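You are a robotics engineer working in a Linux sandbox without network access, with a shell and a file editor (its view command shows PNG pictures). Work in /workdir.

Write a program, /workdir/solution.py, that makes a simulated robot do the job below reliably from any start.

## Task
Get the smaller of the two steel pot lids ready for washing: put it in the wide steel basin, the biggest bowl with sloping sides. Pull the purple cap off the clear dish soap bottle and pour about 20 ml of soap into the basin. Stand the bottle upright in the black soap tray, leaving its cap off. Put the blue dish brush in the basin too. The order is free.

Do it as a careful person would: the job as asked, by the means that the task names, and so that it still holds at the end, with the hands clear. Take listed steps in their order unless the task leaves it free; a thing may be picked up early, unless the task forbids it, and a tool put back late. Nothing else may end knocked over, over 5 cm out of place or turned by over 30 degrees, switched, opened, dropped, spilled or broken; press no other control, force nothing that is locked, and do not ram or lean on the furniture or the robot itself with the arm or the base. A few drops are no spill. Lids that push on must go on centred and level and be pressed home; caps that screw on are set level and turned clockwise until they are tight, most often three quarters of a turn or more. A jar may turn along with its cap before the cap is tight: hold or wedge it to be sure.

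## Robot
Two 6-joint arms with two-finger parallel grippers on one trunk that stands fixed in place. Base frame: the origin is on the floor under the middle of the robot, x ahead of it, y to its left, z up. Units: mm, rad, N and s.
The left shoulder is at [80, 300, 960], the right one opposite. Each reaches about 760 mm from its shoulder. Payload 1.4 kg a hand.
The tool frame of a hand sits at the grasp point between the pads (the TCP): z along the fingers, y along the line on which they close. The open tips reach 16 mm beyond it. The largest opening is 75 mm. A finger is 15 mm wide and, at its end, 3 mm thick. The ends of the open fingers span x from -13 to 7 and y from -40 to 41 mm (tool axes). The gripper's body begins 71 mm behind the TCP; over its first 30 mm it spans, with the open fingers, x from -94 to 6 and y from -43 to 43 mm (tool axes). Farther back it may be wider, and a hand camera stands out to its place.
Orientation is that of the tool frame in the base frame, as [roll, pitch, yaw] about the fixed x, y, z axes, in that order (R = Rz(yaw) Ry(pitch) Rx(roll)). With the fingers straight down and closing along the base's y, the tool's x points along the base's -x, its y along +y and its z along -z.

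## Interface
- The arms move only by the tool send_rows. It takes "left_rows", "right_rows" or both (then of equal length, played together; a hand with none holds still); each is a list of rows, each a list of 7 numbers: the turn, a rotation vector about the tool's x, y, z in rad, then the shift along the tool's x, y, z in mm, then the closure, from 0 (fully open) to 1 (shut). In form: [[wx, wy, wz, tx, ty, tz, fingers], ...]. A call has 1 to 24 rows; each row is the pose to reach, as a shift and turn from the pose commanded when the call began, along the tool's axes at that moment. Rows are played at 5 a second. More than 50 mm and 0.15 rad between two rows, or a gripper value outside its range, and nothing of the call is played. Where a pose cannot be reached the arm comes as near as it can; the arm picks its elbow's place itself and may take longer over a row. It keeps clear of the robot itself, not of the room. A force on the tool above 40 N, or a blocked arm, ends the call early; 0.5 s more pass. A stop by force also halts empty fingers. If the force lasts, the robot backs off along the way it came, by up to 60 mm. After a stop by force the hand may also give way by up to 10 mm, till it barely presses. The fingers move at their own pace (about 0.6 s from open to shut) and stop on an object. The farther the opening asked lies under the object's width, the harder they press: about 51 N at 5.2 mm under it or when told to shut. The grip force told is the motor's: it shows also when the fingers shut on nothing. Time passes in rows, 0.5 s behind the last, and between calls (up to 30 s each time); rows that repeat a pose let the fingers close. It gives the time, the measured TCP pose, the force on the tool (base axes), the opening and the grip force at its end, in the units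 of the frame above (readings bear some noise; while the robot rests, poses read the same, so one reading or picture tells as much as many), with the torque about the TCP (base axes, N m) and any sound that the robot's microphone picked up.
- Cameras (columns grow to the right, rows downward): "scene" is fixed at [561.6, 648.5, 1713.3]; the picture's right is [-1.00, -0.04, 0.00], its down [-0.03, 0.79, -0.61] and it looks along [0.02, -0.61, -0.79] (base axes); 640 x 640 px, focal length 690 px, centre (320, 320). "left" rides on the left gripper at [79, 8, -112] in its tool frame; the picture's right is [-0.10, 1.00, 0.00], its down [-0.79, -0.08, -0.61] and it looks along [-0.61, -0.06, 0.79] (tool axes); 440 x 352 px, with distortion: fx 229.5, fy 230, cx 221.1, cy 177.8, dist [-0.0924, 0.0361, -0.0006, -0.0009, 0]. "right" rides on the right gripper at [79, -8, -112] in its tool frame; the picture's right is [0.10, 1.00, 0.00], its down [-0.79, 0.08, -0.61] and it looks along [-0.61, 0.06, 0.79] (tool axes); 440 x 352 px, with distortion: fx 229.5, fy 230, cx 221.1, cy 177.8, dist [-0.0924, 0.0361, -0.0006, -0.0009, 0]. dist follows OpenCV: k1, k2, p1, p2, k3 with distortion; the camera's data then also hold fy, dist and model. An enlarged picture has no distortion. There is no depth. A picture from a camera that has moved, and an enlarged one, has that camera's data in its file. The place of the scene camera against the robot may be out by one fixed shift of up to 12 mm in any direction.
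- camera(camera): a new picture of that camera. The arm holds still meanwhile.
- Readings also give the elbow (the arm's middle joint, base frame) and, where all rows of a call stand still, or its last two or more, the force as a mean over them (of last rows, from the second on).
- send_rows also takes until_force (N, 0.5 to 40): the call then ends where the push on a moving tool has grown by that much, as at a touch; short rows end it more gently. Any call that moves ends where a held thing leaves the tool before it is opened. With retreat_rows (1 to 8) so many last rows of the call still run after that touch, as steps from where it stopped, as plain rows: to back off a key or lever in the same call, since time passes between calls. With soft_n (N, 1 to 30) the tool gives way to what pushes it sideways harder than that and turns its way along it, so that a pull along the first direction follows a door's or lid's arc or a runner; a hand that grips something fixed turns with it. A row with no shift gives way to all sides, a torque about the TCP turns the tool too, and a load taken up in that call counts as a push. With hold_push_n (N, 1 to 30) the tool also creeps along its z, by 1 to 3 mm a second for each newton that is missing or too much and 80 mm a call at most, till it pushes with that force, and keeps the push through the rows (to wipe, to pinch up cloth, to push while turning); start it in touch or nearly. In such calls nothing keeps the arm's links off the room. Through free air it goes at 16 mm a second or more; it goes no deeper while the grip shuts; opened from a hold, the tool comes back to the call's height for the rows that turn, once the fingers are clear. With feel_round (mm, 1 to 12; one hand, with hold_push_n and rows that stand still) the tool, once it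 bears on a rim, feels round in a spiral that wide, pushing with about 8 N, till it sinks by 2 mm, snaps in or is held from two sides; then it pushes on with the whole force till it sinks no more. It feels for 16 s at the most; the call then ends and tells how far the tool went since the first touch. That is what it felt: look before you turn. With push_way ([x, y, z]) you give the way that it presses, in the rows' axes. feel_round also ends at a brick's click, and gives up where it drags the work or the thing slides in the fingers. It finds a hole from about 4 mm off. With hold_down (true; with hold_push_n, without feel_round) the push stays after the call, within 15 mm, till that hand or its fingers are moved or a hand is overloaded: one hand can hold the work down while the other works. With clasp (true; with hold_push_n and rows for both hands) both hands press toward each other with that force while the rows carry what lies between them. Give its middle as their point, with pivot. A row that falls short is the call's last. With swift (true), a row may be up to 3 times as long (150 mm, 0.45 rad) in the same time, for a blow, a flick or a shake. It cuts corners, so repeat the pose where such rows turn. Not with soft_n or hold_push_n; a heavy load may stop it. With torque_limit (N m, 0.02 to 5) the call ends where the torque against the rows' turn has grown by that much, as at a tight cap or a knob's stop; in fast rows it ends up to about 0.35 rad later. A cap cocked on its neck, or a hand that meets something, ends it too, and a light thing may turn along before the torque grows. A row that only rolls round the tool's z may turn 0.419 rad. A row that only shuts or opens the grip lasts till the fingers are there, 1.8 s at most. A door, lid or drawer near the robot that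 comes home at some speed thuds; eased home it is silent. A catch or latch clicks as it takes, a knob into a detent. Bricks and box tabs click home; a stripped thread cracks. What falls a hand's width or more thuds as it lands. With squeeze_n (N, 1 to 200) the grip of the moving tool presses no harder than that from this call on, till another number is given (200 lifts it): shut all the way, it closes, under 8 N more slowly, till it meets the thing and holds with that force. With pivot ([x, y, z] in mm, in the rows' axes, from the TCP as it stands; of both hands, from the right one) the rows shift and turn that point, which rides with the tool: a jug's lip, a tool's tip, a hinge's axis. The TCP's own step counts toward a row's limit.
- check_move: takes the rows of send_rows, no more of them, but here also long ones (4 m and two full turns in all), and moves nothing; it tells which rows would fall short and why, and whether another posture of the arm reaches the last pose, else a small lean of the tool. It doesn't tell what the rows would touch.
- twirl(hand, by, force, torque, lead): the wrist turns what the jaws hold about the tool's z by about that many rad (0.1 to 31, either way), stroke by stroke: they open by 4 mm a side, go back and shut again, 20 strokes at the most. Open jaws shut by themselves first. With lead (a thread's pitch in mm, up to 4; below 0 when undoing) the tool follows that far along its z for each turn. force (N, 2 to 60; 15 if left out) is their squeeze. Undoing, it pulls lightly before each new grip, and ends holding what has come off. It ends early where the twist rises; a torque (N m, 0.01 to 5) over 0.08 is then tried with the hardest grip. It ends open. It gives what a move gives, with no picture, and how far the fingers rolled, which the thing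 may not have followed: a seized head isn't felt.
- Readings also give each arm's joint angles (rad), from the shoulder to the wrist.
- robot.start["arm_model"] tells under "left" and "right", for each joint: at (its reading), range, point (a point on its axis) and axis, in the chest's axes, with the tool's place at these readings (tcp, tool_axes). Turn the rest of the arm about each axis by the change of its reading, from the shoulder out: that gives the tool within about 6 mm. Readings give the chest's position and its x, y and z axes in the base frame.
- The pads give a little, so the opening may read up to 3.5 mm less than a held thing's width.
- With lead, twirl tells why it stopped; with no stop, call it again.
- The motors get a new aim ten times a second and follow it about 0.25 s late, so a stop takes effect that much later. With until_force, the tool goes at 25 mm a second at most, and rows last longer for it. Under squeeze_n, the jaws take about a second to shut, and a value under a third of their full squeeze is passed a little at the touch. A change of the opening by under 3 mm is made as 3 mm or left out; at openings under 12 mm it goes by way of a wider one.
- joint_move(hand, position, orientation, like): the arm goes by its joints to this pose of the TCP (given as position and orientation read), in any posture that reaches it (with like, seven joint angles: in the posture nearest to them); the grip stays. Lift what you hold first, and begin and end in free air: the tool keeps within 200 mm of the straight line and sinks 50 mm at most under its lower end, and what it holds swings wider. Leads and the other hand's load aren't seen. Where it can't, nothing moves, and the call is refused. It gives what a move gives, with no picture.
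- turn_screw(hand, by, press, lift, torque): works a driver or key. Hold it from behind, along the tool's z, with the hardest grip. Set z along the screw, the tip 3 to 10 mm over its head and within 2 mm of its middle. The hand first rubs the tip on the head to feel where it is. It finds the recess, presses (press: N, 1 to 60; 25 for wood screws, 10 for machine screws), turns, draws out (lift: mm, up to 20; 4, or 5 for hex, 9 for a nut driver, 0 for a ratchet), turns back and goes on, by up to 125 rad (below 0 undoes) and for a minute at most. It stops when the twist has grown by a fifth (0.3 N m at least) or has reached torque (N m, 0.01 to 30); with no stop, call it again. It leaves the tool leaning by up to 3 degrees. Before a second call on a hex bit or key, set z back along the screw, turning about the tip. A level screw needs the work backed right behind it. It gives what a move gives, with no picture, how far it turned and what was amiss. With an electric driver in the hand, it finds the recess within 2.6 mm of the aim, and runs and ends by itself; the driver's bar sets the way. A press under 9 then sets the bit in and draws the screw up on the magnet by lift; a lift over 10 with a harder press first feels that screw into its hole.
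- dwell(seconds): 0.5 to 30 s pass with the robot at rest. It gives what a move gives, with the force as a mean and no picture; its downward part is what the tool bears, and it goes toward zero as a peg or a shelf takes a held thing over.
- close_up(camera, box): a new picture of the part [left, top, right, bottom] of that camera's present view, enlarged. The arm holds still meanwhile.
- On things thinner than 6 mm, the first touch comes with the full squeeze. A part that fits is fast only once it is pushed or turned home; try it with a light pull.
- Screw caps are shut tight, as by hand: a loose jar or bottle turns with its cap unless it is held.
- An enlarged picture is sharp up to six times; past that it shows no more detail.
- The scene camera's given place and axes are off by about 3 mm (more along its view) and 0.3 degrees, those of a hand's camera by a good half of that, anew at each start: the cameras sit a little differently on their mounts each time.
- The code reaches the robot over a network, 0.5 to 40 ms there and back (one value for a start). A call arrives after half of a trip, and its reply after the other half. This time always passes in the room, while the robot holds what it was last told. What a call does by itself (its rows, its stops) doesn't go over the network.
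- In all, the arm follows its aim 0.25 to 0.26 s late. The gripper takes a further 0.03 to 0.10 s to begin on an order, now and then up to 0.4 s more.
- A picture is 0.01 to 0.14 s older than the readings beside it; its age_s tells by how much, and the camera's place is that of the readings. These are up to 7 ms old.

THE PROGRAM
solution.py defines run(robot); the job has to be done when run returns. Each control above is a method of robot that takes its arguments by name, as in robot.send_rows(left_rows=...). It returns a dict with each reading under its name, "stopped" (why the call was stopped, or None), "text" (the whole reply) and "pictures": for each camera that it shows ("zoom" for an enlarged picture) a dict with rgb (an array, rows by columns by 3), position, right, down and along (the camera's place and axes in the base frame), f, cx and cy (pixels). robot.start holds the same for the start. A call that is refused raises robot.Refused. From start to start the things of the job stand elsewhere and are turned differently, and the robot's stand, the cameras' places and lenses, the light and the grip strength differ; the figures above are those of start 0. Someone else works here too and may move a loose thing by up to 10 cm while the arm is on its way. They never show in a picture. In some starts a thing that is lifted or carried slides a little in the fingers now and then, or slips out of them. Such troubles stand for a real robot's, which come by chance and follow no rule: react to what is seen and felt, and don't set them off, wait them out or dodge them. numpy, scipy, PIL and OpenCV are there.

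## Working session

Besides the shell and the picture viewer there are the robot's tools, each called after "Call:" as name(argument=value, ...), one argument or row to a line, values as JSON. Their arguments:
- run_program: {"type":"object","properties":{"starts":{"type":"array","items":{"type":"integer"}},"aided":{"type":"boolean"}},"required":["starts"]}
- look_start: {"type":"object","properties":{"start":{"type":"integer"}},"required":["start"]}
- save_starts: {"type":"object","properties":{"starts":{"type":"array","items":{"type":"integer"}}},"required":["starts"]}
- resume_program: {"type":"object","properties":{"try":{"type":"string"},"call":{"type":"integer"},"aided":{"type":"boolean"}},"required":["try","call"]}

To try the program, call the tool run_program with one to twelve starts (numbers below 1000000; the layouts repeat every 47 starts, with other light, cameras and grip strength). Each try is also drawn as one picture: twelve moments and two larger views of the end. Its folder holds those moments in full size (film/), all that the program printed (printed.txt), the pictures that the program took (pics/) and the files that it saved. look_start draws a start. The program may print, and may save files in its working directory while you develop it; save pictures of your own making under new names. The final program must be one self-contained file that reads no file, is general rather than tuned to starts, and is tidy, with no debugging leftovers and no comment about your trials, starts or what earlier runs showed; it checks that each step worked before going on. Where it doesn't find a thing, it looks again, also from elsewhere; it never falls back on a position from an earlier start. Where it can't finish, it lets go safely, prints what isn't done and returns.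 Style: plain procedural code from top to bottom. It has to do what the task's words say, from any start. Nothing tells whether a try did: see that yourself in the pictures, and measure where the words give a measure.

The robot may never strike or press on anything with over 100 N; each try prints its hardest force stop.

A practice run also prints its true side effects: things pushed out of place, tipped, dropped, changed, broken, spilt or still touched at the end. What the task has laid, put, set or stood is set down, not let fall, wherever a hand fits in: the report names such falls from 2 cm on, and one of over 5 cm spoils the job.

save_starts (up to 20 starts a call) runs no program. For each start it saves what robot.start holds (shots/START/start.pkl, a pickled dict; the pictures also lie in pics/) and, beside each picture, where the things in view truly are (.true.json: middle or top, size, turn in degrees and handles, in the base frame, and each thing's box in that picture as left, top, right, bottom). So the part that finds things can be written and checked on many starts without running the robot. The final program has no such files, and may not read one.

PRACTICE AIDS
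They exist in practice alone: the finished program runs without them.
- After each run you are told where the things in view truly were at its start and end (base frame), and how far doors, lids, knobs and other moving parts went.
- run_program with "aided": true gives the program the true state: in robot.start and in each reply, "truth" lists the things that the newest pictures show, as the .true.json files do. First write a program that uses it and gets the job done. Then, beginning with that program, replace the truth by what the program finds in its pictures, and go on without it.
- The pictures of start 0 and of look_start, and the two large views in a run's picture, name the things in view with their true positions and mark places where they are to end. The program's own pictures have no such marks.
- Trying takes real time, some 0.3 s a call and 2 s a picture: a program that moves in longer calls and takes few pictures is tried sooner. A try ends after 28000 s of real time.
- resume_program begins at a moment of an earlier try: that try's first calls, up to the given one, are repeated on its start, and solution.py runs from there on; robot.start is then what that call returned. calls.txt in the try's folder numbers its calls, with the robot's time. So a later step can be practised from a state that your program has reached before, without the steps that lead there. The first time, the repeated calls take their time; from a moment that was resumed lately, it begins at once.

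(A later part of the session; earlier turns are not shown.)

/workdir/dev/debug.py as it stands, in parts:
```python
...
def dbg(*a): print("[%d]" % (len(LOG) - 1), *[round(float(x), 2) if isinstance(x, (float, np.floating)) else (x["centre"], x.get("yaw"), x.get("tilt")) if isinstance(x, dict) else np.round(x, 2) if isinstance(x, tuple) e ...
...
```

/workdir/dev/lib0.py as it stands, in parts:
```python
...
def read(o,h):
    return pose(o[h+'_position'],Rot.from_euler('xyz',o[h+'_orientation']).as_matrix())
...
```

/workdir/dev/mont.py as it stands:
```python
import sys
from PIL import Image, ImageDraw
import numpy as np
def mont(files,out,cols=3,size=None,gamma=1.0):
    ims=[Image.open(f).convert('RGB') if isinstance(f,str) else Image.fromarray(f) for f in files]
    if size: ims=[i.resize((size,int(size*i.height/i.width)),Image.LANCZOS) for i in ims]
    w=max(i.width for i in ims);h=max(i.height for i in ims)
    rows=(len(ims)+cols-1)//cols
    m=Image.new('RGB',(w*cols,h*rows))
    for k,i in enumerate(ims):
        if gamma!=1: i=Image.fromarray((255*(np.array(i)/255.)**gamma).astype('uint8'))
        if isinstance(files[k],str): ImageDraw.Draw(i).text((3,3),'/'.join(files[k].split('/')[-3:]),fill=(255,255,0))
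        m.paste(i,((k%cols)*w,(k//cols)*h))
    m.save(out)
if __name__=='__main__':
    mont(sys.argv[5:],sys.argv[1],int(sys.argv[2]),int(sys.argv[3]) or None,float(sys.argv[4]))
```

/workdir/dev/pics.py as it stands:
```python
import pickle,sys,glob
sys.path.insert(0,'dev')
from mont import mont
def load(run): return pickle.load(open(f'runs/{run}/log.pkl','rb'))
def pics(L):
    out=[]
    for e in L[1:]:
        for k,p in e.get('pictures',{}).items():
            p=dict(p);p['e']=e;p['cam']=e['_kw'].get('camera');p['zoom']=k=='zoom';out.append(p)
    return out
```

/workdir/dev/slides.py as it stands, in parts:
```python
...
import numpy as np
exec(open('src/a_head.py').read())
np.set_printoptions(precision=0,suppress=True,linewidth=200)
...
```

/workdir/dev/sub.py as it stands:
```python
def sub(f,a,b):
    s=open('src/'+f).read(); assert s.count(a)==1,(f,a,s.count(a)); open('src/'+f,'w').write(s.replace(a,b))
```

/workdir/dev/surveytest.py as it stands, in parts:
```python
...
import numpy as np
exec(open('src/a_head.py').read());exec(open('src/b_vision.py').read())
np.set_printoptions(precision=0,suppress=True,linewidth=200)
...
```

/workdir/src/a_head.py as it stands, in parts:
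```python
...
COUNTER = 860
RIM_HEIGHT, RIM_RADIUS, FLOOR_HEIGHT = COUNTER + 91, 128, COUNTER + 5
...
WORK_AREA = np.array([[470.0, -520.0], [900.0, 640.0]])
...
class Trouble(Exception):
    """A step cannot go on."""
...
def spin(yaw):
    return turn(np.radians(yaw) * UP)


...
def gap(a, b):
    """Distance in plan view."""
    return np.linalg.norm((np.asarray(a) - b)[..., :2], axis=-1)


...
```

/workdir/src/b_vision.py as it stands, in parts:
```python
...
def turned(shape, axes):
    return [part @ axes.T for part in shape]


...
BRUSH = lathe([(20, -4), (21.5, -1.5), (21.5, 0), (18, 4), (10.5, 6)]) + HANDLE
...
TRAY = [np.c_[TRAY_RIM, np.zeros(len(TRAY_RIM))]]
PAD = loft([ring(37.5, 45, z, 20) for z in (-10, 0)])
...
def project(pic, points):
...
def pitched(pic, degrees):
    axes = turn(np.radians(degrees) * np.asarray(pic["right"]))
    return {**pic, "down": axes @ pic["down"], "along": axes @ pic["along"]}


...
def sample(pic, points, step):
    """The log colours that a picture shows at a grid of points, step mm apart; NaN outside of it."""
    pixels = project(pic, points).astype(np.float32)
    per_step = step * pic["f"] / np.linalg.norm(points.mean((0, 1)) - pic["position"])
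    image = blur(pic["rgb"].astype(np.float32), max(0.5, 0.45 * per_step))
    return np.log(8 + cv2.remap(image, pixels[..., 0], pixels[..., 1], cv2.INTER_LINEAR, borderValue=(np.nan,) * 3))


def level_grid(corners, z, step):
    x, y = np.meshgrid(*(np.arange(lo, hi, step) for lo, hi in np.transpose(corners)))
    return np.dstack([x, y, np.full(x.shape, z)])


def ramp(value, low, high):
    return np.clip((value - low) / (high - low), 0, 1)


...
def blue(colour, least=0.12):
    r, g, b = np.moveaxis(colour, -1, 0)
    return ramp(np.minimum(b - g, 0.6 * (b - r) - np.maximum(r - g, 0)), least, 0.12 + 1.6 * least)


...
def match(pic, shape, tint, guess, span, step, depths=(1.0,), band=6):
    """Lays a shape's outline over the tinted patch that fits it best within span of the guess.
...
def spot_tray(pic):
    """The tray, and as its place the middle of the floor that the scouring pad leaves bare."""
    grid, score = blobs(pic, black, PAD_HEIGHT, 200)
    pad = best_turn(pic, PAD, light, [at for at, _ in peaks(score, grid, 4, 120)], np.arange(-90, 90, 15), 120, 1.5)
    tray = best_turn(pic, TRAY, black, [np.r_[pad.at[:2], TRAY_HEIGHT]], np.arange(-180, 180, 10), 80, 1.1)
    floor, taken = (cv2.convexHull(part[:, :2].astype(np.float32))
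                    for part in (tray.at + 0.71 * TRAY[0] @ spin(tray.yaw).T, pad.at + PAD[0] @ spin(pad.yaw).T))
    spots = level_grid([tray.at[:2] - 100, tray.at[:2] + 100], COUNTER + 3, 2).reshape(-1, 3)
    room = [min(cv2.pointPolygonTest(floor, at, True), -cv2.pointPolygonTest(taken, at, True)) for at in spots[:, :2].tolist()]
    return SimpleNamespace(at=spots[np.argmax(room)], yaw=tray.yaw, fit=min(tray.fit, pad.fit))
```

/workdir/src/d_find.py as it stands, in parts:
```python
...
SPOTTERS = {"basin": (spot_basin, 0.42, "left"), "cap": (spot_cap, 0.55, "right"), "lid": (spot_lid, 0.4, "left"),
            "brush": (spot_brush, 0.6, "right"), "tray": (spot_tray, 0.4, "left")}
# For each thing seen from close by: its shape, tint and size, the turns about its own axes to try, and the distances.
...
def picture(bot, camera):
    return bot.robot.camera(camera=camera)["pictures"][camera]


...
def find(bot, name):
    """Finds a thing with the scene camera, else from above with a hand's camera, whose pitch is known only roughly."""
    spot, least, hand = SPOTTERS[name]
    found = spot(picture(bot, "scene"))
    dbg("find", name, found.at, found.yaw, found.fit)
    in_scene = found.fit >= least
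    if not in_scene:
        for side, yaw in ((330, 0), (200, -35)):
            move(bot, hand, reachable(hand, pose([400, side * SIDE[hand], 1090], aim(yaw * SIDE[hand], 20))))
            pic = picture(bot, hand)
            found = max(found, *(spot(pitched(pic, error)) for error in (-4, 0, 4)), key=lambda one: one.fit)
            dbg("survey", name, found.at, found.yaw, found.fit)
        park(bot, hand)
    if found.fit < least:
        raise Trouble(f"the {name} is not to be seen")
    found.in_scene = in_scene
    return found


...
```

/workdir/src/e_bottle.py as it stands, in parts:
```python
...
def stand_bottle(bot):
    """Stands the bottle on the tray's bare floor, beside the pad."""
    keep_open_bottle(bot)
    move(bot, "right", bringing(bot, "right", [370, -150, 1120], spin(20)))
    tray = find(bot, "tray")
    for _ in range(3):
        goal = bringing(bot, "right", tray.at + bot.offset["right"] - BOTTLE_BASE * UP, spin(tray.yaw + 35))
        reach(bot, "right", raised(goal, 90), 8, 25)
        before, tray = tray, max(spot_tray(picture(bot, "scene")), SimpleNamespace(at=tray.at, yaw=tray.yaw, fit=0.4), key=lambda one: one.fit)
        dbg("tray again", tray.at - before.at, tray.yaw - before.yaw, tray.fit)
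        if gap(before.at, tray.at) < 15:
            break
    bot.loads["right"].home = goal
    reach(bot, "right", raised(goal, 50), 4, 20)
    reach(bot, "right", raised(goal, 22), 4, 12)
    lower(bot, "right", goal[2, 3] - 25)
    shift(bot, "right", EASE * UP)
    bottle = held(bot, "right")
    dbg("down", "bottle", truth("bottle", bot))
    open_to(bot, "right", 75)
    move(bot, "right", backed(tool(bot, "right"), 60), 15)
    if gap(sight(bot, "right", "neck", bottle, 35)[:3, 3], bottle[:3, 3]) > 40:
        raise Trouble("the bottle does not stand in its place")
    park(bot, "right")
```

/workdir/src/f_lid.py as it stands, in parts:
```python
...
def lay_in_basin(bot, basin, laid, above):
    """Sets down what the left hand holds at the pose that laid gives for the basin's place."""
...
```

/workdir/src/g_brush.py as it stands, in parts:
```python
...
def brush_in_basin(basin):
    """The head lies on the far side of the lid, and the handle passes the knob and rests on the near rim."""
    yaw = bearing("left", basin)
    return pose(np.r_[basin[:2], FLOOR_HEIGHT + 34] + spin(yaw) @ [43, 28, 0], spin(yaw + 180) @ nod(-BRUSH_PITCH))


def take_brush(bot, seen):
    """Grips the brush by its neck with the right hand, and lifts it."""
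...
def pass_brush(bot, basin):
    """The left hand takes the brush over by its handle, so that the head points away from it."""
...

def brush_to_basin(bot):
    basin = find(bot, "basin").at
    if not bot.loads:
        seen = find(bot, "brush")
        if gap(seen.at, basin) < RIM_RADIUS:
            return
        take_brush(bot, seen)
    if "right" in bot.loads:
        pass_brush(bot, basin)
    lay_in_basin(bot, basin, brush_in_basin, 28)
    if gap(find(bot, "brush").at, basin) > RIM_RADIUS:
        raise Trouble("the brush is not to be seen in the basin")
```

```bash
cd /workdir && cat > /tmp/t.py <<'E'
import sys,glob;sys.path.insert(0,'dev')
from pics import *
import numpy as np
for f in ('a_head','b_vision'): exec(open(f'src/{f}.py').read())
pos=[];neg=[]
for d in sorted(glob.glob('runs/04[4589]*')):
    L=load(d[5:]);P=[p for p in pics(L) if p['cam']=='scene' and not p['zoom'] and 'brush_to_basin' in p['e']['_from'] and 'find' in p['e']['_from']]
    if not P: continue
    r=[]
    for p in (P[0],P[-1]):
        t={t['name']:t for t in p['e']['truth']}
        b=np.array(t['steel basin']['centre'],float)
        g=level_grid([b[:2]-100,b[:2]+100],FLOOR_HEIGHT+45,2)
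        r.append(int(4*np.nansum(blue(sample(p,g,2))[gap(g,b)<100])))
    print(d[5:],r,end=' | ')
E
python3 /tmp/t.py
```

```text
044_start10 [271, 5043] | 044_start15 [3, 3703] | 044_start17 [487, 4201] | 044_start20 [85, 4691] | 044_start21 [75, 5218] | 044_start22 [5, 5643] | 044_start23 [0, 3] | 044_start25 [81, 3999] | 045_start21 [48, 5271] | 045_start23 [18, 4944] | 045_start25 [259, 5307] | 045_start26 [12, 4014] | 045_start27 [6680, 11646] | 045_start28 [6, 4531] | 045_start29 [0, 3778] | 045_start31 [58, 5005] | 048_start32 [19, 4857] | 048_start33 [3, 3704] | 048_start40 [2, 4045] | 048_start41 [1336, 5444] | 048_start42 [113, 5007] | 048_start44 [47, 4548] | 048_start45 [27, 3547] | 048_start46 [19, 4809] | 049_start100 [3447, 9379] | 049_start101 [1069, 6319] | 049_start102 [0, 4236] | 049_start103 [52, 4607] | 049_start104 [44, 4986] | 049_start105 [105, 5248] | 049_start106 [1, 4401] | 049_start107 [303, 5723] | 049_start108 [3, 5365] | 049_start109 [1, 3914] | 049_start110 [0, 3024] | 049_start111 [217, 4536] | 
```

Call:
resume_program(
  try="049_start102",
  call=130,
  aided=true,
)

```text
start 102: the program ran to its end; ended at 367 s after 118 calls; force stops 0; side effects: none; picture: runs/057_start102/film.png
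truly, at the start (base frame, mm): small steel lid middle [697.0, 457.0, 887.0], turned -109.0 degrees; steel basin middle [690.0, 110.0, 905.0], turned -180.0 degrees; dish soap bottle middle [592.0, -63.0, 942.0], turned -171.0 degrees; black soap tray top [670.0, -270.0, 863.0], turned 180.0 degrees; dish brush middle [670.0, -130.0, 880.0], turned -180.0 degrees; soap tray middle [675.0, -269.0, 877.0], turned 180.0 degrees; scouring pad middle [696.0, -279.0, 870.0]; bottle cap middle [592.0, -63.0, 1015.0], turned -171.0 degrees; kitchen scale middle [700.0, 730.0, 869.0], turned -90.0 degrees
truly, at the end (base frame, mm): small steel lid middle [686.0, 110.0, 895.0], turned -142.0 degrees; steel basin middle [690.0, 110.0, 905.0], turned 180.0 degrees; dish soap bottle middle [627.0, -289.0, 945.0], turned -149.0 degrees; black soap tray top [670.0, -270.0, 863.0], turned -180.0 degrees; dish brush middle [670.0, -130.0, 880.0], turned -180.0 degrees; bottle cap middle [657.0, 292.0, 872.0], turned -9.0 degrees; soap tray middle [675.0, -270.0, 877.0], turned -180.0 degrees; scouring pad middle [697.0, -279.0, 870.0]
truly, parts that move: top drawer slides from 0 (shut) to 515 (open) mm: -0 at the start, -0 to -0 on the way, -0 at the end; right low cupboard door turns from 0 (shut) to 108 (open) degrees: 0 at the start, 0 to 0 on the way, 0 at the end; kitchen scale tare button slides from 0 (shut) to 2 (open) mm: -0 at the start, -0 to -0 on the way, -0 at the end; kettle switch turns from 0 (shut) to 14 (open) degrees: 0 at the start, 0 to 0 on the way, 0 at the end; second drawer slides from 0 (shut) to 515 (open) mm: 0 at the start, 0 to 0 on the way, 0 at the end
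lid_to_basin: the lid has slid down to the fingertips
```

```bash
cd /workdir && cat > /tmp/t.py <<'E'
import sys,glob,time;sys.path.insert(0,'dev')
from pics import *
import numpy as np
for f in ('a_head','b_vision','g_brush'): exec(open(f'src/{f}.py').read())
for d in sorted(glob.glob('runs/04[4589]*')):
    L=load(d[5:]);P=[p for p in pics(L) if p['cam']=='scene' and not p['zoom'] and 'brush_to_basin' in p['e']['_from'] and 'find' in p['e']['_from']]
    if not P: continue
    r=[]
    for p in (P[0],P[-1]):
        t={t['name']:t for t in p['e']['truth']}
        b=np.array(t['steel basin']['centre'],float)
        laid=brush_in_basin(b)
        fit=max(match(p,turned(BRUSH,spin(y)@laid[:3,:3]),blue,laid[:3,3],50,2)[1] for y in range(-40,41,5))
        r.append(round(fit,2))
    print(d[9:],r,end=' | ')
E
python3 /tmp/t.py
```

```text
start10 [0.2, 0.84] | start15 [0.01, 0.84] | start17 [0.24, 0.83] | start20 [0.16, 0.87] | start21 [0.15, 0.9] | start22 [0.16, 0.91] | start23 [0.02, 0.12] | start25 [0.16, 0.91] | start21 [0.17, 0.93] | start23 [0.09, 0.89] | start25 [0.2, 0.88] | start26 [0.06, 0.85] | start27 [0.49, 0.85] | start28 [0.17, 0.89] | start29 [0.05, 0.88] | start31 [0.16, 0.9] | start32 [0.18, 0.87] | start33 [0.09, 0.83] | start40 [0.05, 0.88] | start41 [0.3, 0.86] | start42 [0.16, 0.91] | start44 [0.17, 0.91] | start45 [0.04, 0.87] | start46 [0.05, 0.88] | start100 [0.31, 0.88] | start101 [0.29, 0.85] | start102 [0.1, 0.89] | start103 [0.15, 0.85] | start104 [0.07, 0.86] | start105 [0.11, 0.88] | start106 [0.18, 0.89] | start107 [0.2, 0.91] | start108 [0.16, 0.89] | start109 [0.02, 0.89] | start110 [0.1, 0.81] | start111 [0.21, 0.83] | 
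```

```bash
cd /workdir && python3 - <<'E'
import sys;sys.path.insert(0,'dev')
from sub import sub
s=open('src/g_brush.py').read()
a=s.index('def brush_to_basin')
s=s[:a]+'''def brush_is_in(bot, basin):
    """Whether the scene camera shows the brush leaning in the basin."""
    pic, laid = picture(bot, "scene"), brush_in_basin(basin)
    return any(match(pic, turned(BRUSH, spin(yaw) @ laid[:3, :3]), blue, laid[:3, 3], 50, 2)[1] > 0.6
               for yaw in range(-40, 41, 5))


def brush_to_basin(bot):
    basin = find(bot, "basin").at
    if not bot.loads:
        if ("left", "brush") in bot.taken and brush_is_in(bot, basin):
            return
        seen = find(bot, "brush")
        if gap(seen.at, basin) < RIM_RADIUS:
            return
        take_brush(bot, seen)
    if "right" in bot.loads:
        pass_brush(bot, basin)
    lay_in_basin(bot, basin, brush_in_basin, 28)
    if not brush_is_in(bot, find(bot, "basin").at):
        raise Trouble("the brush is not to be seen in the basin")
'''
open('src/g_brush.py','w').write(s)
E
cat > dev/tray.py <<'E'
import sys,glob;sys.path.insert(0,'dev')
from pics import *
import numpy as np
for d in sorted(sum((glob.glob(f'runs/{a}*') for a in sys.argv[1:]),[])):
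    L=load(d[5:]);T={};T0={}
    for e in L:
        for t in e.get('truth',[]): T[t['name']]=t;T0.setdefault(t['name'],t)
    if 'soap tray' not in T: continue
    b,t,p=(np.array(T[n]['centre']) for n in('dish soap bottle','soap tray','scouring pad'))
    ft=[l.split('[')[2].split(']')[0].split()[:2] for l in open(d+'/dbg.txt') if 'find tray' in l]
    of=[l.split('[')[2].split(']')[0].split() for l in open(d+'/dbg.txt') if 'offset' in l]
    print(d[9:],'b-t',(b-t)[:2],'tilt',T['dish soap bottle'].get('tilt'),'tray',(t-T0['soap tray']['centre'])[:2],'pad',(p-T0['scouring pad']['centre'])[:2],'aim',np.round(np.array(ft[0],float)-T0['soap tray']['centre'][:2]) if ft else '','off',*(of[-1] if of else ''))
print(T['black soap tray top'],T['soap tray'],T['scouring pad'])
E
python3 dev/tray.py 045 048 049; ls runs/049_start100/film
```

```text
start21 b-t [-50. -20.] tilt 5 tray [ 0. -1.] pad [3. 0.] aim [-67. -31.] off 9.9 11.7 8.3
start23 b-t [-49. -34.] tilt 0 tray [0. 0.] pad [0. 0.] aim [-60. -27.] off 12.6 0.8 -1.6
start25 b-t [-60. -14.] tilt 0 tray [0. 0.] pad [0. 0.] aim [-59. -18.] off -1.4 6.5 15.8
start26 b-t [-48. -27.] tilt 0 tray [0. 0.] pad [1. 0.] aim [-67. -17.] off 8. -4.9 4.8
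start27 b-t [-55.  -5.] tilt 0 tray [ 0. -1.] pad [0. 0.] aim [-60. -12.] off -1.3 5. 12.6
start28 b-t [-59.  -8.] tilt 0 tray [-1. -4.] pad [-1. -3.] aim [-57. -18.] off -0.3 10.2 -2.2
start29 b-t [-51.  -5.] tilt 0 tray [ 2. -7.] pad [ 1. -5.] aim [-63. -13.] off 14.9 8.3 -5.2
start31 b-t [-60. -24.] tilt 0 tray [ 0. -1.] pad [0. 0.] aim [-59. -19.] off 0. 0. 0.
start32 b-t [-47. -20.] tilt 0 tray [ 0. -1.] pad [3. 0.] aim [-44. -13.] off -7.9 -3.2 7.3
start33 b-t [-30.   3.] tilt 0 tray [0. 0.] pad [13. -3.] aim [-49.   0.] off -0. -0. 0.
start40 b-t [-62.  -3.] tilt 0 tray [ 0. -1.] pad [0. 0.] aim [-74.  -6.] off 6. -1.1 19.8
start41 b-t [-56.  -7.] tilt 0 tray [0. 0.] pad [0. 0.] aim [-69. -15.] off 13.9 11. 9.1
start42 b-t [-60. -42.] tilt 0 tray [0. 0.] pad [0. 0.] aim [-59.  -6.] off 6.3 -7.2 -0.8
start44 b-t [-62. -17.] tilt 0 tray [0. 0.] pad [0. 0.] aim [-75. -11.] off 7.9 -7.1 15.4
start45 b-t [-59. -29.] tilt 0 tray [ 0. -1.] pad [0. 0.] aim [-59.  -5.] off 2.8 -14.3 12.4
start46 b-t [-50. -22.] tilt 0 tray [0. 0.] pad [0. 0.] aim [-58. -21.] off 5.7 0.9 7.7
start100 b-t [-78.  21.] tilt 0 tray [-9.  2.] pad [-8.  2.] aim [86. 49.] off -0.5 9.8 13.6
start101 b-t [-67.  -9.] tilt 0 tray [0. 0.] pad [0. 0.] aim [-60. -25.] off -11.7 9.3 21.7
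start102 b-t [-48. -19.] tilt 0 tray [ 0. -1.] pad [1. 0.] aim [-58. -23.] off 16.7 12.7 -6.6
start103 b-t [-57. -11.] tilt 0 tray [0. 0.] pad [0. 0.] aim [-65.  -5.] off 3.7 -7.8 16.
start104 b-t [-61.  -3.] tilt 0 tray [ 0. -1.] pad [0. 0.] aim [-64. -16.] off 11.1 7.6 8.2
start105 b-t [-59. -17.] tilt 0 tray [0. 0.] pad [0. 0.] aim [-59.  -5.] off 4.5 -2.4 -2.9
start106 b-t [-58. -14.] tilt 0 tray [0. 0.] pad [0. 0.] aim [-49. -26.] off -16.8 13.8 14.4
start107 b-t [-51. -16.] tilt 0 tray [0. 0.] pad [0. 0.] aim [-55. -16.] off 4.5 2.6 1.5
start108 b-t [-66.   7.] tilt 0 tray [0. 0.] pad [0. 0.] aim [-62.   1.] off 0.2 -3. 11.8
start109 b-t [-57. -16.] tilt 0 tray [0. 0.] pad [0. 0.] aim [-64. -10.] off 8.9 -2.4 2.4
start110 b-t [-50. -25.] tilt 0 tray [ 0. -1.] pad [0. 0.] aim [-63. -25.] off 5. 4. 0.2
start111 b-t [-54. -16.] tilt 0 tray [ 0. -1.] pad [0. 0.] aim [-59.  -5.] off 17. -8.5 -0.9
00_0s.png
01_15s.png
02_50s.png
03_81s.png
04_121s.png
05_171s.png
06_225s.png
07_277s.png
08_330s.png
09_349s.png
10_388s.png
11_408s.pngTraceback (most recent call last):
  File "/workdir/dev/tray.py", line 13, in <module>
    print(T['black soap tray top'],T['soap tray'],T['scouring pad'])
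          ~^^^^^^^^^^^^^^^^^^^^^^^
KeyError: 'black soap tray top'
```

```bash
cd /workdir && grep -h "tray\|lower\|down bottle\|sight neck" runs/049_start100/dbg.txt runs/048_start42/dbg.txt; grep -h "find tray\|survey tray" runs/04[4589]*/dbg.txt | awk '{printf "%s:%s ", substr($2,1,1), $NF}'; echo; python3 - <<'E'
import sys;sys.path.insert(0,'dev')
from pics import *
import numpy as np,cv2
ims=[]
for r in ('049_start100','048_start42','045_start21'):
    L=load(r);P=[p for p in pics(L) if p['cam']=='scene' and not p['zoom']]
    p=P[-1];t={t['name']:t for t in p['e']['truth']}
    print({k:v for k,v in t.items() if 'tray' in k})
    b=t['soap tray']['box'];cx,cy=int(b[0]+b[2])//2,int(b[1]+b[3])//2
    ims.append(p['rgb'][max(cy-110,0):cy+90,max(cx-100,0):cx+100])
mont(ims,'view/a.png',3,450,0.6)
E
```

```text
[55] lower 27.55 [0.  1.4 4.3 8.6 6.6 5.6 8.9 6.7 5.9 0.6 0.5]
[104] find tray [ 711.2 -219.8  863. ] -146.0 0.32
[106] survey tray [1513.4  355.7  863. ] -92.0 0.52
[108] survey tray [ 525.5 -257.8  863. ] -4.0 0.56
[111] tray again [0. 0. 0.] 0.0 0.4
[120] lower 28.3 [0.  3.7 4.4 8.6 4.1 1.1 0.3]
[122] down bottle ([537.0, -247.0, 945.0], 34.0, 1)
[125] sight neck [ 534.6 -241.7 1034.8] [ 5.3  6.6 -1.3] [-3.  0. -0.] 0.88
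[194] lower 27.34 [0.  3.6 6.9 7.2 7.  5.1 2.  1.3]
[248] lower 38.29 [0.  7.7 6.3 5.5 7.1 2.9 2.3 1. ]
[53] lower 49.53 [0.  1.5 4.5 8.1 5.9 3.3 0.5 0.4]
[107] find tray [ 615.8 -325.3  863. ] -2.0 0.71
[109] tray again [ 0.3 -0.1  0. ] 0.0 0.63
[116] lower 37.2 [0.  7.1 3.2 0.5 0.7]
[118] down bottle ([615.0, -343.0, 947.0], -152.0, 8)
[121] sight neck [ 623.4 -359.2 1017. ] [ -1.4 -26.5 -13.2] [ 3.  0. -0.] 0.88
[160] lower 34.9 [0.  3.9 8.7 4.8 4.6 1.  0.9]
[214] lower 38.43 [0.  9.3 5.3 2.9 3.4 5.  1.8 0.8]
f:0.63 f:0.49 f:0.65 f:0.71 f:0.65 f:0.66 f:0.48 f:0.72 f:0.72 f:0.68 f:0.48 f:0.71 f:0.52 f:0.58 f:0.76 f:0.64 f:0.67 f:0.7 f:0.73 f:0.67 f:0.65 f:0.71 f:0.71 f:0.56 f:0.54 f:0.32 s:0.52 s:0.56 f:0.58 f:0.73 f:0.73 f:0.47 f:0.67 f:0.65 f:0.61 f:0.68 f:0.54 f:0.68 f:0.6 
{'black soap tray': {'name': 'black soap tray', 'top': [611.0, -267.0, 863.0], 'size': [200.0, 120.0], 'yaw': 179.0}, 'soap tray': {'name': 'soap tray', 'centre': [616.0, -267.0, 877.0], 'size': [318.0, 203.0, 34.0], 'yaw': 179.0, 'tilt': 0, 'foot_top_z': [860.0, 894.0]}}Traceback (most recent call last):
  File "<stdin>", line 9, in <module>
KeyError: 'box'
```

View /workdir/view/a.png

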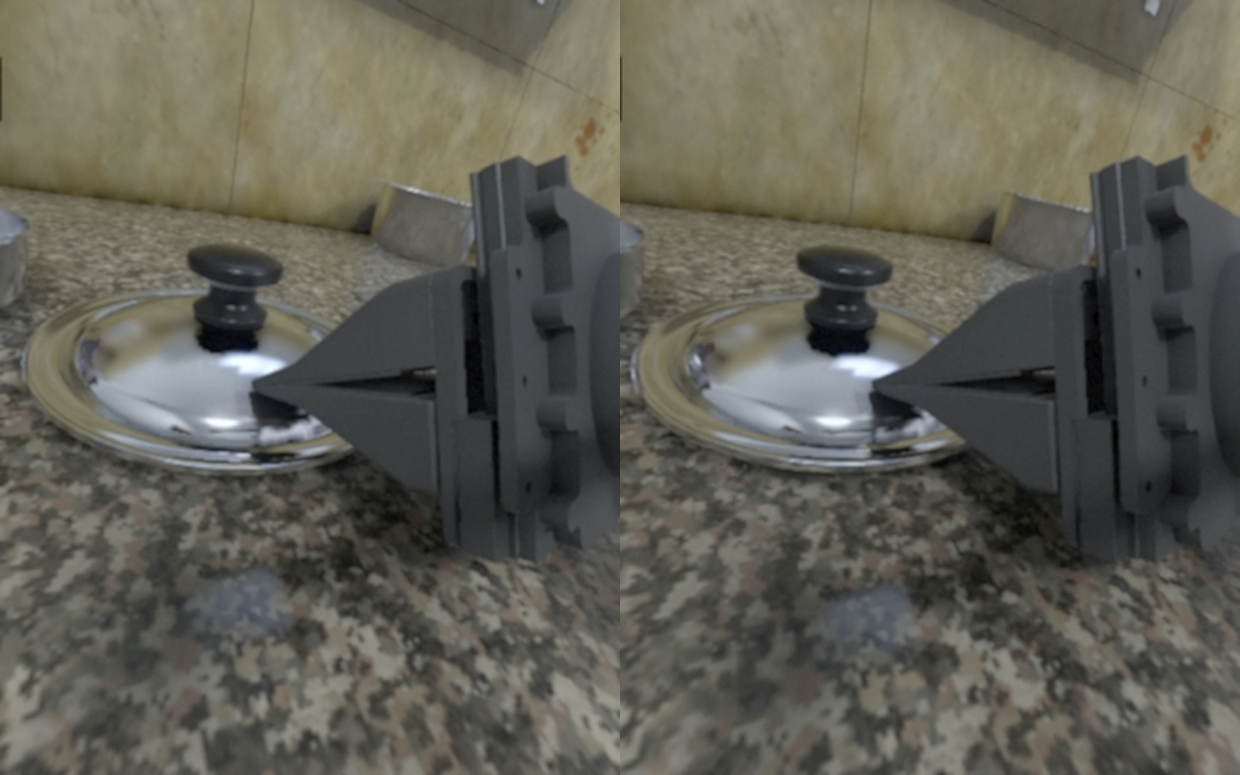

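```bash
cd /workdir && python3 - <<'E'
import sys;sys.path.insert(0,'dev')
from pics import *
import numpy as np,cv2
L=load('049_start100')
mont([L[104]['pictures']['scene']['rgb'],L[106]['pictures']['left']['rgb'],L[108]['pictures']['left']['rgb']],'view/a.png',3,520,0.7)
E
```

```text
(no output)
```

View /workdir/view/a.png

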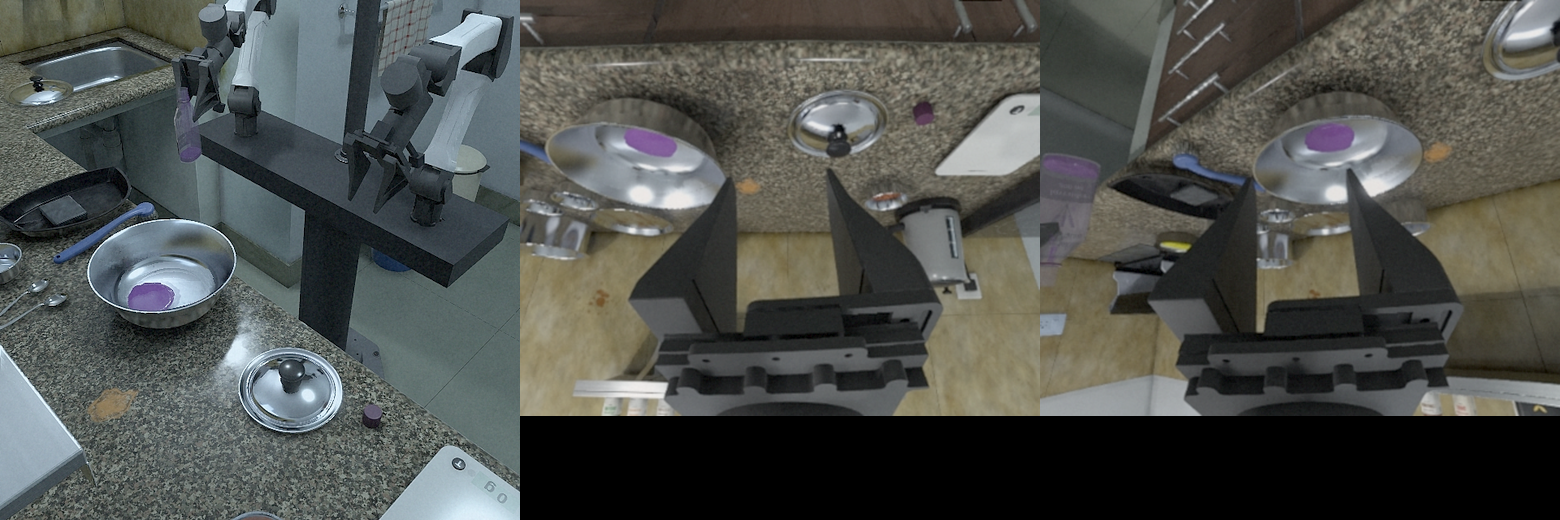

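```bash
cd /workdir && ls dev; cat > /tmp/t.py <<'E'
import sys,glob,pickle;sys.path.insert(0,'dev')
import numpy as np
for f in ('a_head','b_vision'): exec(open(f'src/{f}.py').read())
np.set_printoptions(precision=2,suppress=True,linewidth=200)
R=[]
for d in sorted(glob.glob('shots/*/start.pkl')):
    p=pickle.load(open(d,'rb'))['pictures']['scene']
    c=np.nanmedian(sample(p,level_grid([[600,-400],[850,550]],COUNTER,6),6),(0,1))
    R.append([c.mean(),c[0]-c[1],c[2]-c[1]])
R=np.array(R);print(np.percentile(R,[0,5,25,50,75,95,100],axis=0).T)
from pics import *
p=load('049_start100')[0]['pictures']['scene'];c=np.nanmedian(sample(p,level_grid([[600,-400],[850,550]],COUNTER,6),6),(0,1));print(c.mean(),c[0]-c[1],c[2]-c[1])
E
python3 /tmp/t.py
```

```text
basintest.py
brushend.py
brushtest.py
calls.py
debug.py
e1.py
e2.py
e3.py
e4.py
e5.py
ev1.py
ev2.py
f_lid_pinch.py.txt
finger.py
levels.py
lib0.py
mk.sh
mont.py
moved.py
necktest.py
pics.py
reg.py
rep.py
rolltest.py
sightall.py
sights.py
sighttest.py
slides.py
sub.py
sum.sh
surveytest.py
t1.py
t10.py
t11.py
t12.py
t13.py
t14.py
t15.py
t16.py
t17.py
t18.py
t19.py
t2.py
t20.py
t21.py
t22.py
t23.py
t24.py
t25.py
t26.py
t3.py
t4.py
t5.py
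t6.py
t7.py
t8.py
t9.py
tab.py
tr.py
tray.py
v.py
x.py
x1.py
x2.py
x3.py
x4.py
x5.py
x6.py
[[ 4.12  4.15  4.23  4.28  4.34  4.43  4.56]
 [-0.06 -0.03  0.02  0.03  0.05  0.08  0.12]
 [-0.16 -0.14 -0.11 -0.08 -0.07 -0.05  0.01]]
4.196668 -0.109233856 0.0018696785
```

Call:
save_starts(
  starts=[200,201,202,203,204,205,206,207,208,209,210,211,212,213,214,215,216,217,218,219],
)

```text
shots/200: start.pkl, pics/000_scene.true.json, pics/000_right.true.json, pics/000_left.true.json
shots/201: start.pkl, pics/000_scene.true.json, pics/000_right.true.json, pics/000_left.true.json
shots/202: start.pkl, pics/000_scene.true.json, pics/000_right.true.json, pics/000_left.true.json
shots/203: start.pkl, pics/000_scene.true.json, pics/000_right.true.json, pics/000_left.true.json
shots/204: start.pkl, pics/000_scene.true.json, pics/000_right.true.json, pics/000_left.true.json
shots/205: start.pkl, pics/000_scene.true.json, pics/000_right.true.json, pics/000_left.true.json
shots/206: start.pkl, pics/000_scene.true.json, pics/000_right.true.json, pics/000_left.true.json
shots/207: start.pkl, pics/000_scene.true.json, pics/000_right.true.json, pics/000_left.true.json
shots/208: start.pkl, pics/000_scene.true.json, pics/000_right.true.json, pics/000_left.true.json
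shots/209: start.pkl, pics/000_scene.true.json, pics/000_right.true.json, pics/000_left.true.json
shots/210: start.pkl, pics/000_scene.true.json, pics/000_right.true.json, pics/000_left.true.json
shots/211: start.pkl, pics/000_scene.true.json, pics/000_right.true.json, pics/000_left.true.json
shots/212: start.pkl, pics/000_scene.true.json, pics/000_right.true.json, pics/000_left.true.json
shots/213: start.pkl, pics/000_scene.true.json, pics/000_right.true.json, pics/000_left.true.json
shots/214: start.pkl, pics/000_scene.true.json, pics/000_right.true.json, pics/000_left.true.json
shots/215: start.pkl, pics/000_scene.true.json, pics/000_right.true.json, pics/000_left.true.json
shots/216: start.pkl, pics/000_scene.true.json, pics/000_right.true.json, pics/000_left.true.json
shots/217: start.pkl, pics/000_scene.true.json, pics/000_right.true.json, pics/000_left.true.json
shots/218: start.pkl, pics/000_scene.true.json, pics/000_right.true.json, pics/000_left.true.json
shots/219: start.pkl, pics/000_scene.true.json, pics/000_right.true.json, pics/000_left.true.json
```

Call:
save_starts(
  starts=[220,221,222,223,224,225,226,227,228,229,230,231,232,233,234,235,236,237,238,100],
)

```text
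shots/220: start.pkl, pics/000_scene.true.json, pics/000_right.true.json, pics/000_left.true.json
shots/221: start.pkl, pics/000_scene.true.json, pics/000_right.true.json, pics/000_left.true.json
shots/222: start.pkl, pics/000_scene.true.json, pics/000_right.true.json, pics/000_left.true.json
shots/223: start.pkl, pics/000_scene.true.json, pics/000_right.true.json, pics/000_left.true.json
shots/224: start.pkl, pics/000_scene.true.json, pics/000_right.true.json, pics/000_left.true.json
shots/225: start.pkl, pics/000_scene.true.json, pics/000_right.true.json, pics/000_left.true.json
shots/226: start.pkl, pics/000_scene.true.json, pics/000_right.true.json, pics/000_left.true.json
shots/227: start.pkl, pics/000_scene.true.json, pics/000_right.true.json, pics/000_left.true.json
shots/228: start.pkl, pics/000_scene.true.json, pics/000_right.true.json, pics/000_left.true.json
shots/229: start.pkl, pics/000_scene.true.json, pics/000_right.true.json, pics/000_left.true.json
shots/230: start.pkl, pics/000_scene.true.json, pics/000_right.true.json, pics/000_left.true.json
shots/231: start.pkl, pics/000_scene.true.json, pics/000_right.true.json, pics/000_left.true.json
shots/232: start.pkl, pics/000_scene.true.json, pics/000_right.true.json, pics/000_left.true.json
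shots/233: start.pkl, pics/000_scene.true.json, pics/000_right.true.json, pics/000_left.true.json
shots/234: start.pkl, pics/000_scene.true.json, pics/000_right.true.json, pics/000_left.true.json
shots/235: start.pkl, pics/000_scene.true.json, pics/000_right.true.json, pics/000_left.true.json
shots/236: start.pkl, pics/000_scene.true.json, pics/000_right.true.json, pics/000_left.true.json
shots/237: start.pkl, pics/000_scene.true.json, pics/000_right.true.json, pics/000_left.true.json
shots/238: start.pkl, pics/000_scene.true.json, pics/000_right.true.json, pics/000_left.true.json
shots/100: start.pkl, pics/000_scene.true.json, pics/000_right.true.json, pics/000_left.true.json
```

```bash
cd /workdir && python3 - <<'E'
import sys;sys.path.insert(0,'dev')
from sub import sub
sub('b_vision.py','''def ramp(''','''def balanced(pic):
    """A picture without its camera's colour cast and brightness, judged by the granite of the counter."""
    granite = np.nanmedian(sample(pic, level_grid([[600, -400], [850, 550]], COUNTER, 6), 6), (0, 1))
    return {**pic, "rgb": pic["rgb"] * (GRANITE / (np.exp(granite) - 8))}


def ramp(''')
sub('a_head.py','UP = np','GRANITE = np.array([68, 65.5, 60])\nUP = np')
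E
cat > dev/ev3.py <<'E'
import sys,glob,pickle,json;sys.path.insert(0,'dev')
import numpy as np
from multiprocessing import Pool
for f in ('a_head','b_vision'): exec(open(f'src/{f}.py').read())
cv2.setNumThreads(1)
S={'basin':(spot_basin,'steel basin',[0,0]),'cap':(spot_cap,'bottle cap',[0,0]),'lid':(spot_lid,'small steel lid',[0,0]),'brush':(spot_brush,'dish brush',[-100,0]),'tray':(spot_tray,'soap tray',[-60,-15])}
def one(s):
    p=pickle.load(open(f'shots/{s}/start.pkl','rb'))['pictures']['scene']
    t=json.load(open(f'shots/{s}/pics/000_scene.true.json'));t=t if isinstance(t,list) else t['things']
    t={x['name']:x.get('centre') for x in t};out={}
    for k in sys.argv[1:]:
        f,n,o=S[k]
        if n not in t: continue
        out[k]=[(lambda r:(gap(r.at[:2]-o,t[n][:2]),r.fit))(f(q)) for q in (p,balanced(p))]
    return s,out
with Pool(2) as P: R=P.map(one,sorted(int(d[6:]) for d in glob.glob('shots/*')))
for k in sys.argv[1:]:
    A=np.array([o[k] for s,o in R if k in o]);ss=[s for s,o in R if k in o]
    print(k,len(A),'fit p5/p50 raw',np.percentile(A[:,0,1],[5,50]).round(2),'bal',np.percentile(A[:,1,1],[5,50]).round(2))
    for s,a in zip(ss,A):
        if a[:,0].max()>30 or a[:,1].min()<{'basin':.47,'cap':.6,'lid':.45,'brush':.65,'tray':.45}[k]: print('  ',s,a.round(2).tolist())
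E
time python3 dev/ev3.py tray brush cap
```

```text
tray 90 fit p5/p50 raw [0.45 0.62] bal [0.47 0.63]
   14 [[7.33, 0.45], [5.31, 0.38]]
   19 [[9.38, 0.52], [9.44, 0.37]]
   46 [[3.67, 0.42], [3.75, 0.52]]
   48 [[6.7, 0.33], [2.23, 0.36]]
   100 [[160.17, 0.31], [4.92, 0.5]]
   221 [[48.08, 0.55], [48.0, 0.55]]
   227 [[2.97, 0.37], [2.99, 0.39]]
   234 [[39.05, 0.48], [39.02, 0.48]]
brush 90 fit p5/p50 raw [0.7  0.78] bal [0.71 0.78]
   14 [[12.6, 0.64], [12.62, 0.64]]
   34 [[16.65, 0.65], [15.32, 0.67]]
   209 [[12.26, 0.68], [12.03, 0.64]]
cap 90 fit p5/p50 raw [0.83 0.92] bal [0.83 0.92]
real	4m17.682s
user	7m57.033s
sys	0m2.410s
```

```bash
cd /workdir && cat > /tmp/t.py <<'E'
import sys,glob,pickle,json;sys.path.insert(0,'dev')
import numpy as np
from mont import mont
for f in ('a_head','b_vision'): exec(open(f'src/{f}.py').read().replace("    floor, taken =","    global LAST; LAST=(pad,tray)\n    floor, taken ="))
ims=[]
for s in (14,19,48,227,221,234):
    p=balanced(pickle.load(open(f'shots/{s}/start.pkl','rb'))['pictures']['scene'])
    t=json.load(open(f'shots/{s}/pics/000_scene.true.json'));t=t if isinstance(t,list) else t['things']
    t={x['name']:x for x in t}
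    r=spot_tray(p);pad,tray=LAST
    print(s,'pad',(pad.at[:2]-t['scouring pad']['centre'][:2]).round(),pad.yaw,round(pad.fit,2),'tray',(tray.at[:2]-t['soap tray']['centre'][:2]).round(),tray.yaw,round(tray.fit,2),'pad-tray',np.subtract(t['scouring pad']['centre'],t['soap tray']['centre']),(r.at-t['soap tray']['centre']).round())
    im=cv2.resize(p['rgb'].clip(0,255).astype(np.uint8),None,fx=3,fy=3,interpolation=cv2.INTER_CUBIC)
    for q in (tray.at+TRAY[0]@spin(tray.yaw).T,pad.at+PAD[0][32:]@spin(pad.yaw).T): cv2.polylines(im,[(3*project(p,q)+1).astype(np.int32)],True,(255,255,0),1)
    c=(3*project(p,tray.at)).astype(int)
    ims.append(im[max(c[1]-220,0):c[1]+220,max(c[0]-300,0):c[0]+300])
mont(ims,'view/a.png',3,480,0.6)
E
python3 /tmp/t.py
```

```text
14 pad [-1. -0.] -3.0 0.87 tray [-5. -3.] 1.9999999999999996 0.38 pad-tray [ 21. -10.  -7.] [-63. -19. -14.]
19 pad [-4. 13.] -3.0 0.79 tray [-13.  11.] 8.0 0.37 pad-tray [ 21. -10.  -7.] [-69. -13. -14.]
48 pad [ 0. -1.] -3.0 0.8 tray [ 9. -3.] -10.0 0.36 pad-tray [ 21. -10.  -7.] [-59. -13. -14.]
227 pad [1. 3.] -3.0 0.88 tray [-2.  1.] 0.0 0.39 pad-tray [ 21. -10.  -7.] [-62. -17. -14.]
221 pad [-113. -174.] -99.0 0.58 tray [-13.   2.] 0.0 0.55 pad-tray [ 21. -10.  -7.] [-15.   2. -14.]
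234 pad [ -75. -149.] -96.0 0.56 tray [-34.  17.] -6.000000000000001 0.48 pad-tray [ 21. -10.  -7.] [-38.  17. -14.]
```

View /workdir/view/a.png

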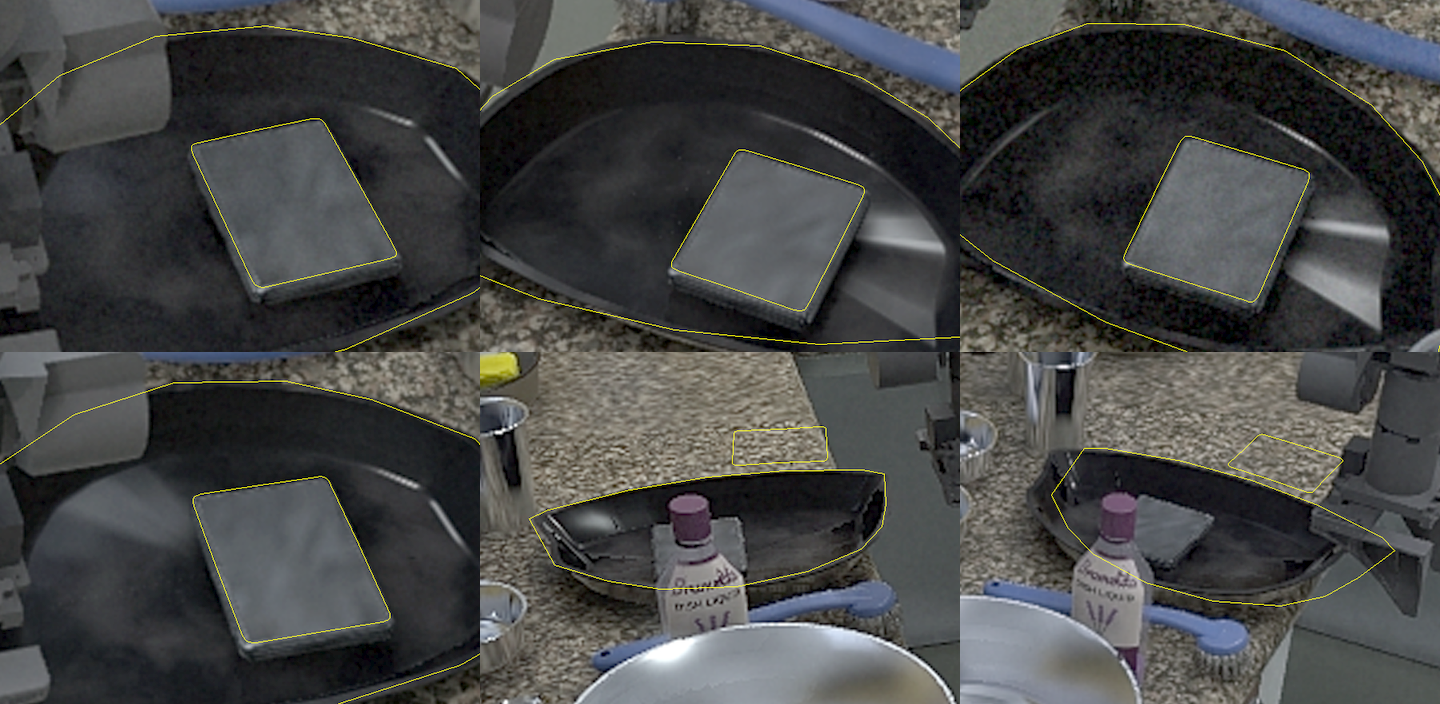

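```bash
cd /workdir && python3 - <<'E'
import sys;sys.path.insert(0,'dev')
from sub import sub
sub('b_vision.py','''    return SimpleNamespace(at=spots[np.argmax(room)], yaw=tray.yaw, fit=min(tray.fit, pad.fit))''','''    fit = np.sqrt(max(tray.fit, 0) * max(pad.fit, 0)) if gap(pad.at, tray.at) < 90 else 0
    return SimpleNamespace(at=spots[np.argmax(room)], yaw=tray.yaw, fit=fit)''')
sub('d_find.py','"tray": (spot_tray, 0.4, "left")','"tray": (spot_tray, 0.48, "left")')
sub('d_find.py','''    return bot.robot.camera(camera=camera)["pictures"][camera]''','''    pic = bot.robot.camera(camera=camera)["pictures"][camera]
    return balanced(pic) if camera == "scene" else pic''')
sub('d_find.py','''            found = max(found, *(spot(pitched(pic, error)) for error in (-4, 0, 4)), key=lambda one: one.fit)
''','''            for other in (spot(pitched(pic, error)) for error in (-4, 0, 4)):
                if other.fit > found.fit and np.all((WORK_AREA[0] < other.at[:2]) & (other.at[:2] < WORK_AREA[1])):
                    found = other
''')
sub('e_bottle.py','''        before, tray = tray, max(spot_tray(picture(bot, "scene")), SimpleNamespace(at=tray.at, yaw=tray.yaw, fit=0.4), key=lambda one: one.fit)
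        dbg("tray again", tray.at - before.at, tray.yaw - before.yaw, tray.fit)
        if gap(before.at, tray.at) < 15:
            break
''','''        again = spot_tray(picture(bot, "scene"))
        dbg("tray again", again.at - tray.at, again.yaw - tray.yaw, again.fit)
        if again.fit < 0.5 or gap(again.at, tray.at) < 15:
            break
        tray = again
''')
E
grep -h "tray again" runs/04[4589]*/dbg.txt | awk '{$1="";$2="";$3="";printf "%s |",$0}'; echo; cat > /tmp/t.py <<'E'
import sys,glob;sys.path.insert(0,'dev')
from pics import *
import numpy as np
from multiprocessing import Pool
for f in ('a_head','b_vision'): exec(open(f'src/{f}.py').read())
cv2.setNumThreads(1)
def one(d):
    L=load(d[5:]);P=[p for p in pics(L) if p['cam']=='scene' and not p['zoom'] and 'stand_bottle' in p['e']['_from'] and 'picture' in p['e']['_from']]
    o=[]
    for p in P[:2]:
        t={t['name']:t for t in p['e']['truth']}
        if 'soap tray' not in t: continue
        r=spot_tray(balanced(p));o.append('%s %.2f'%((r.at[:2]-t['soap tray']['centre'][:2]-[-60,-15]).round().astype(int),r.fit))
    return d[14:]+': '+' '.join(o)
with Pool(2) as P: print(*P.map(one,sorted(glob.glob('runs/04[4589]*'))),sep=' | ')
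E
python3 /tmp/t.py
```

```text
   [-0.5 0.9 0. ] 0.0 0.57 |   [0.3 3.6 0. ] 2.0 0.45 |   [0.1 0.3 0. ] 0.0 0.59 |   [-0.1 -0.1 0. ] 0.0 0.67 |   [0.5 4.1 0. ] 0.0 0.69 |   [-1.6 1.2 0. ] 0.0 0.61 |   [0. 0. 0.] 0.0 0.4 |   [0.3 0.6 0. ] 0.0 0.62 |   [0.2 0.5 0. ] 0.0 0.64 |   [1.4 4.1 0. ] 0.0 0.68 |   [0. 0. 0.] 0.0 0.4 |   [0.2 0.5 0. ] 0.0 0.65 |   [ 0. -0.3 0. ] 0.0 0.41 |   [0. 0.5 0. ] 0.0 0.51 |   [-0.6 -1.8 0. ] 0.0 0.7 |   [-1.8 -1.8 0. ] 0.0 0.62 |   [0.5 2.5 0. ] 0.0 0.63 |   [-0.4 -1.9 0. ] 0.0 0.66 |   [1.8 3.7 0. ] 0.0 0.69 |   [ 0.4 -0.4 0. ] 0.0 0.63 |   [0.1 0.3 0. ] 0.0 0.59 |   [ 0.3 -0.1 0. ] 0.0 0.63 |   [0.6 0.2 0. ] 0.0 0.67 |   [-0.2 -7.4 0. ] 0.0 0.44 |   [-0. -0. 0.] 0.0 0.49 |   [0. 0. 0.] 0.0 0.4 |   [1.8 4.6 0. ] 0.0 0.5 |   [0.4 2. 0. ] 0.0 0.71 |   [0.4 0. 0. ] 0.0 0.66 |   [-0.1 0. 0. ] 0.0 0.45 |   [0.1 0.1 0. ] 0.0 0.65 |   [-4.6 3.4 0. ] -2.0 0.58 |   [0.2 2.5 0. ] 0.0 0.53 |   [0.1 0.1 0. ] 0.0 0.68 |   [-0.4 -1.8 0. ] 0.0 0.41 |   [-0.3 -1.5 0. ] 0.0 0.64 |   [0.2 0.7 0. ] -2.0 0.52 |
10: [ -6 -11] 0.71 [ -7 -11] 0.67 | 15: [-3  3] 0.63 [-4 -3] 0.60 | 17: [-12   3] 0.74 [-12   3] 0.70 | 20: [-9 -2] 0.74 [-9 -2] 0.72 | 21: [ -7 -16] 0.72 [ -6 -12] 0.74 | 22: [ 13 -15] 0.70 [ 12 -14] 0.66 | 23: [  0 -12] 0.64 [  0 -12] 0.58 | 25: [ 1 -3] 0.76 [ 1 -2] 0.71 | 21: [ -7 -16] 0.73 [ -6 -12] 0.73 | 23: [  0 -12] 0.65 [  0 -12] 0.59 | 25: [ 1 -3] 0.76 [ 1 -2] 0.72 | 26: [-7 -2] 0.68 [-7 -3] 0.62 | 27: [-1  4] 0.74 [-1  4] 0.69 | 28: [ 3 -1] 0.78 [ 2 -5] 0.74 | 29: [-6 -2] 0.70 [-6  0] 0.69 | 31: [ 1 -2] 0.74 [ 1 -1] 0.72 | 32: [16  1] 0.74 [15  0] 0.72 | 33: [12 14] 0.80 [11 15] 0.71 | 40: [-13  10] 0.76 [-13   8] 0.74 | 41: [-9  0] 0.75 [-9  0] 0.72 | 42: [1 9] 0.77 [1 9] 0.73 | 44: [-15   4] 0.76 [-15   4] 0.74 | 45: [1 8] 0.69 [1 2] 0.61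 | 46: [ 2 -6] 0.66 [ 2 -6] 0.64 | 100: [  2 -12] 0.62 [ 3 -3] 0.61 | 101: [  0 -10] 0.72 [ 0 -9] 0.67 | 102: [ 3 -6] 0.76 [ 3 -6] 0.74 | 103: [-5  9] 0.77 [-4 12] 0.74 | 104: [-4 -1] 0.63 [-4 -3] 0.61 | 105: [ 1 10] 0.72 [ 1 10] 0.71 | 106: [  6 -13] 0.77 [  7 -12] 0.75 | 107: [4 0] 0.70 | 108: [-2 16] 0.71 [-2 16] 0.69 | 109: [-4  4] 0.67 [-4 -5] 0.52 | 110: [ -4 -11] 0.74 [ -4 -12] 0.70 | 111: [ 0 10] 0.73 [ 1 11] 0.67
```

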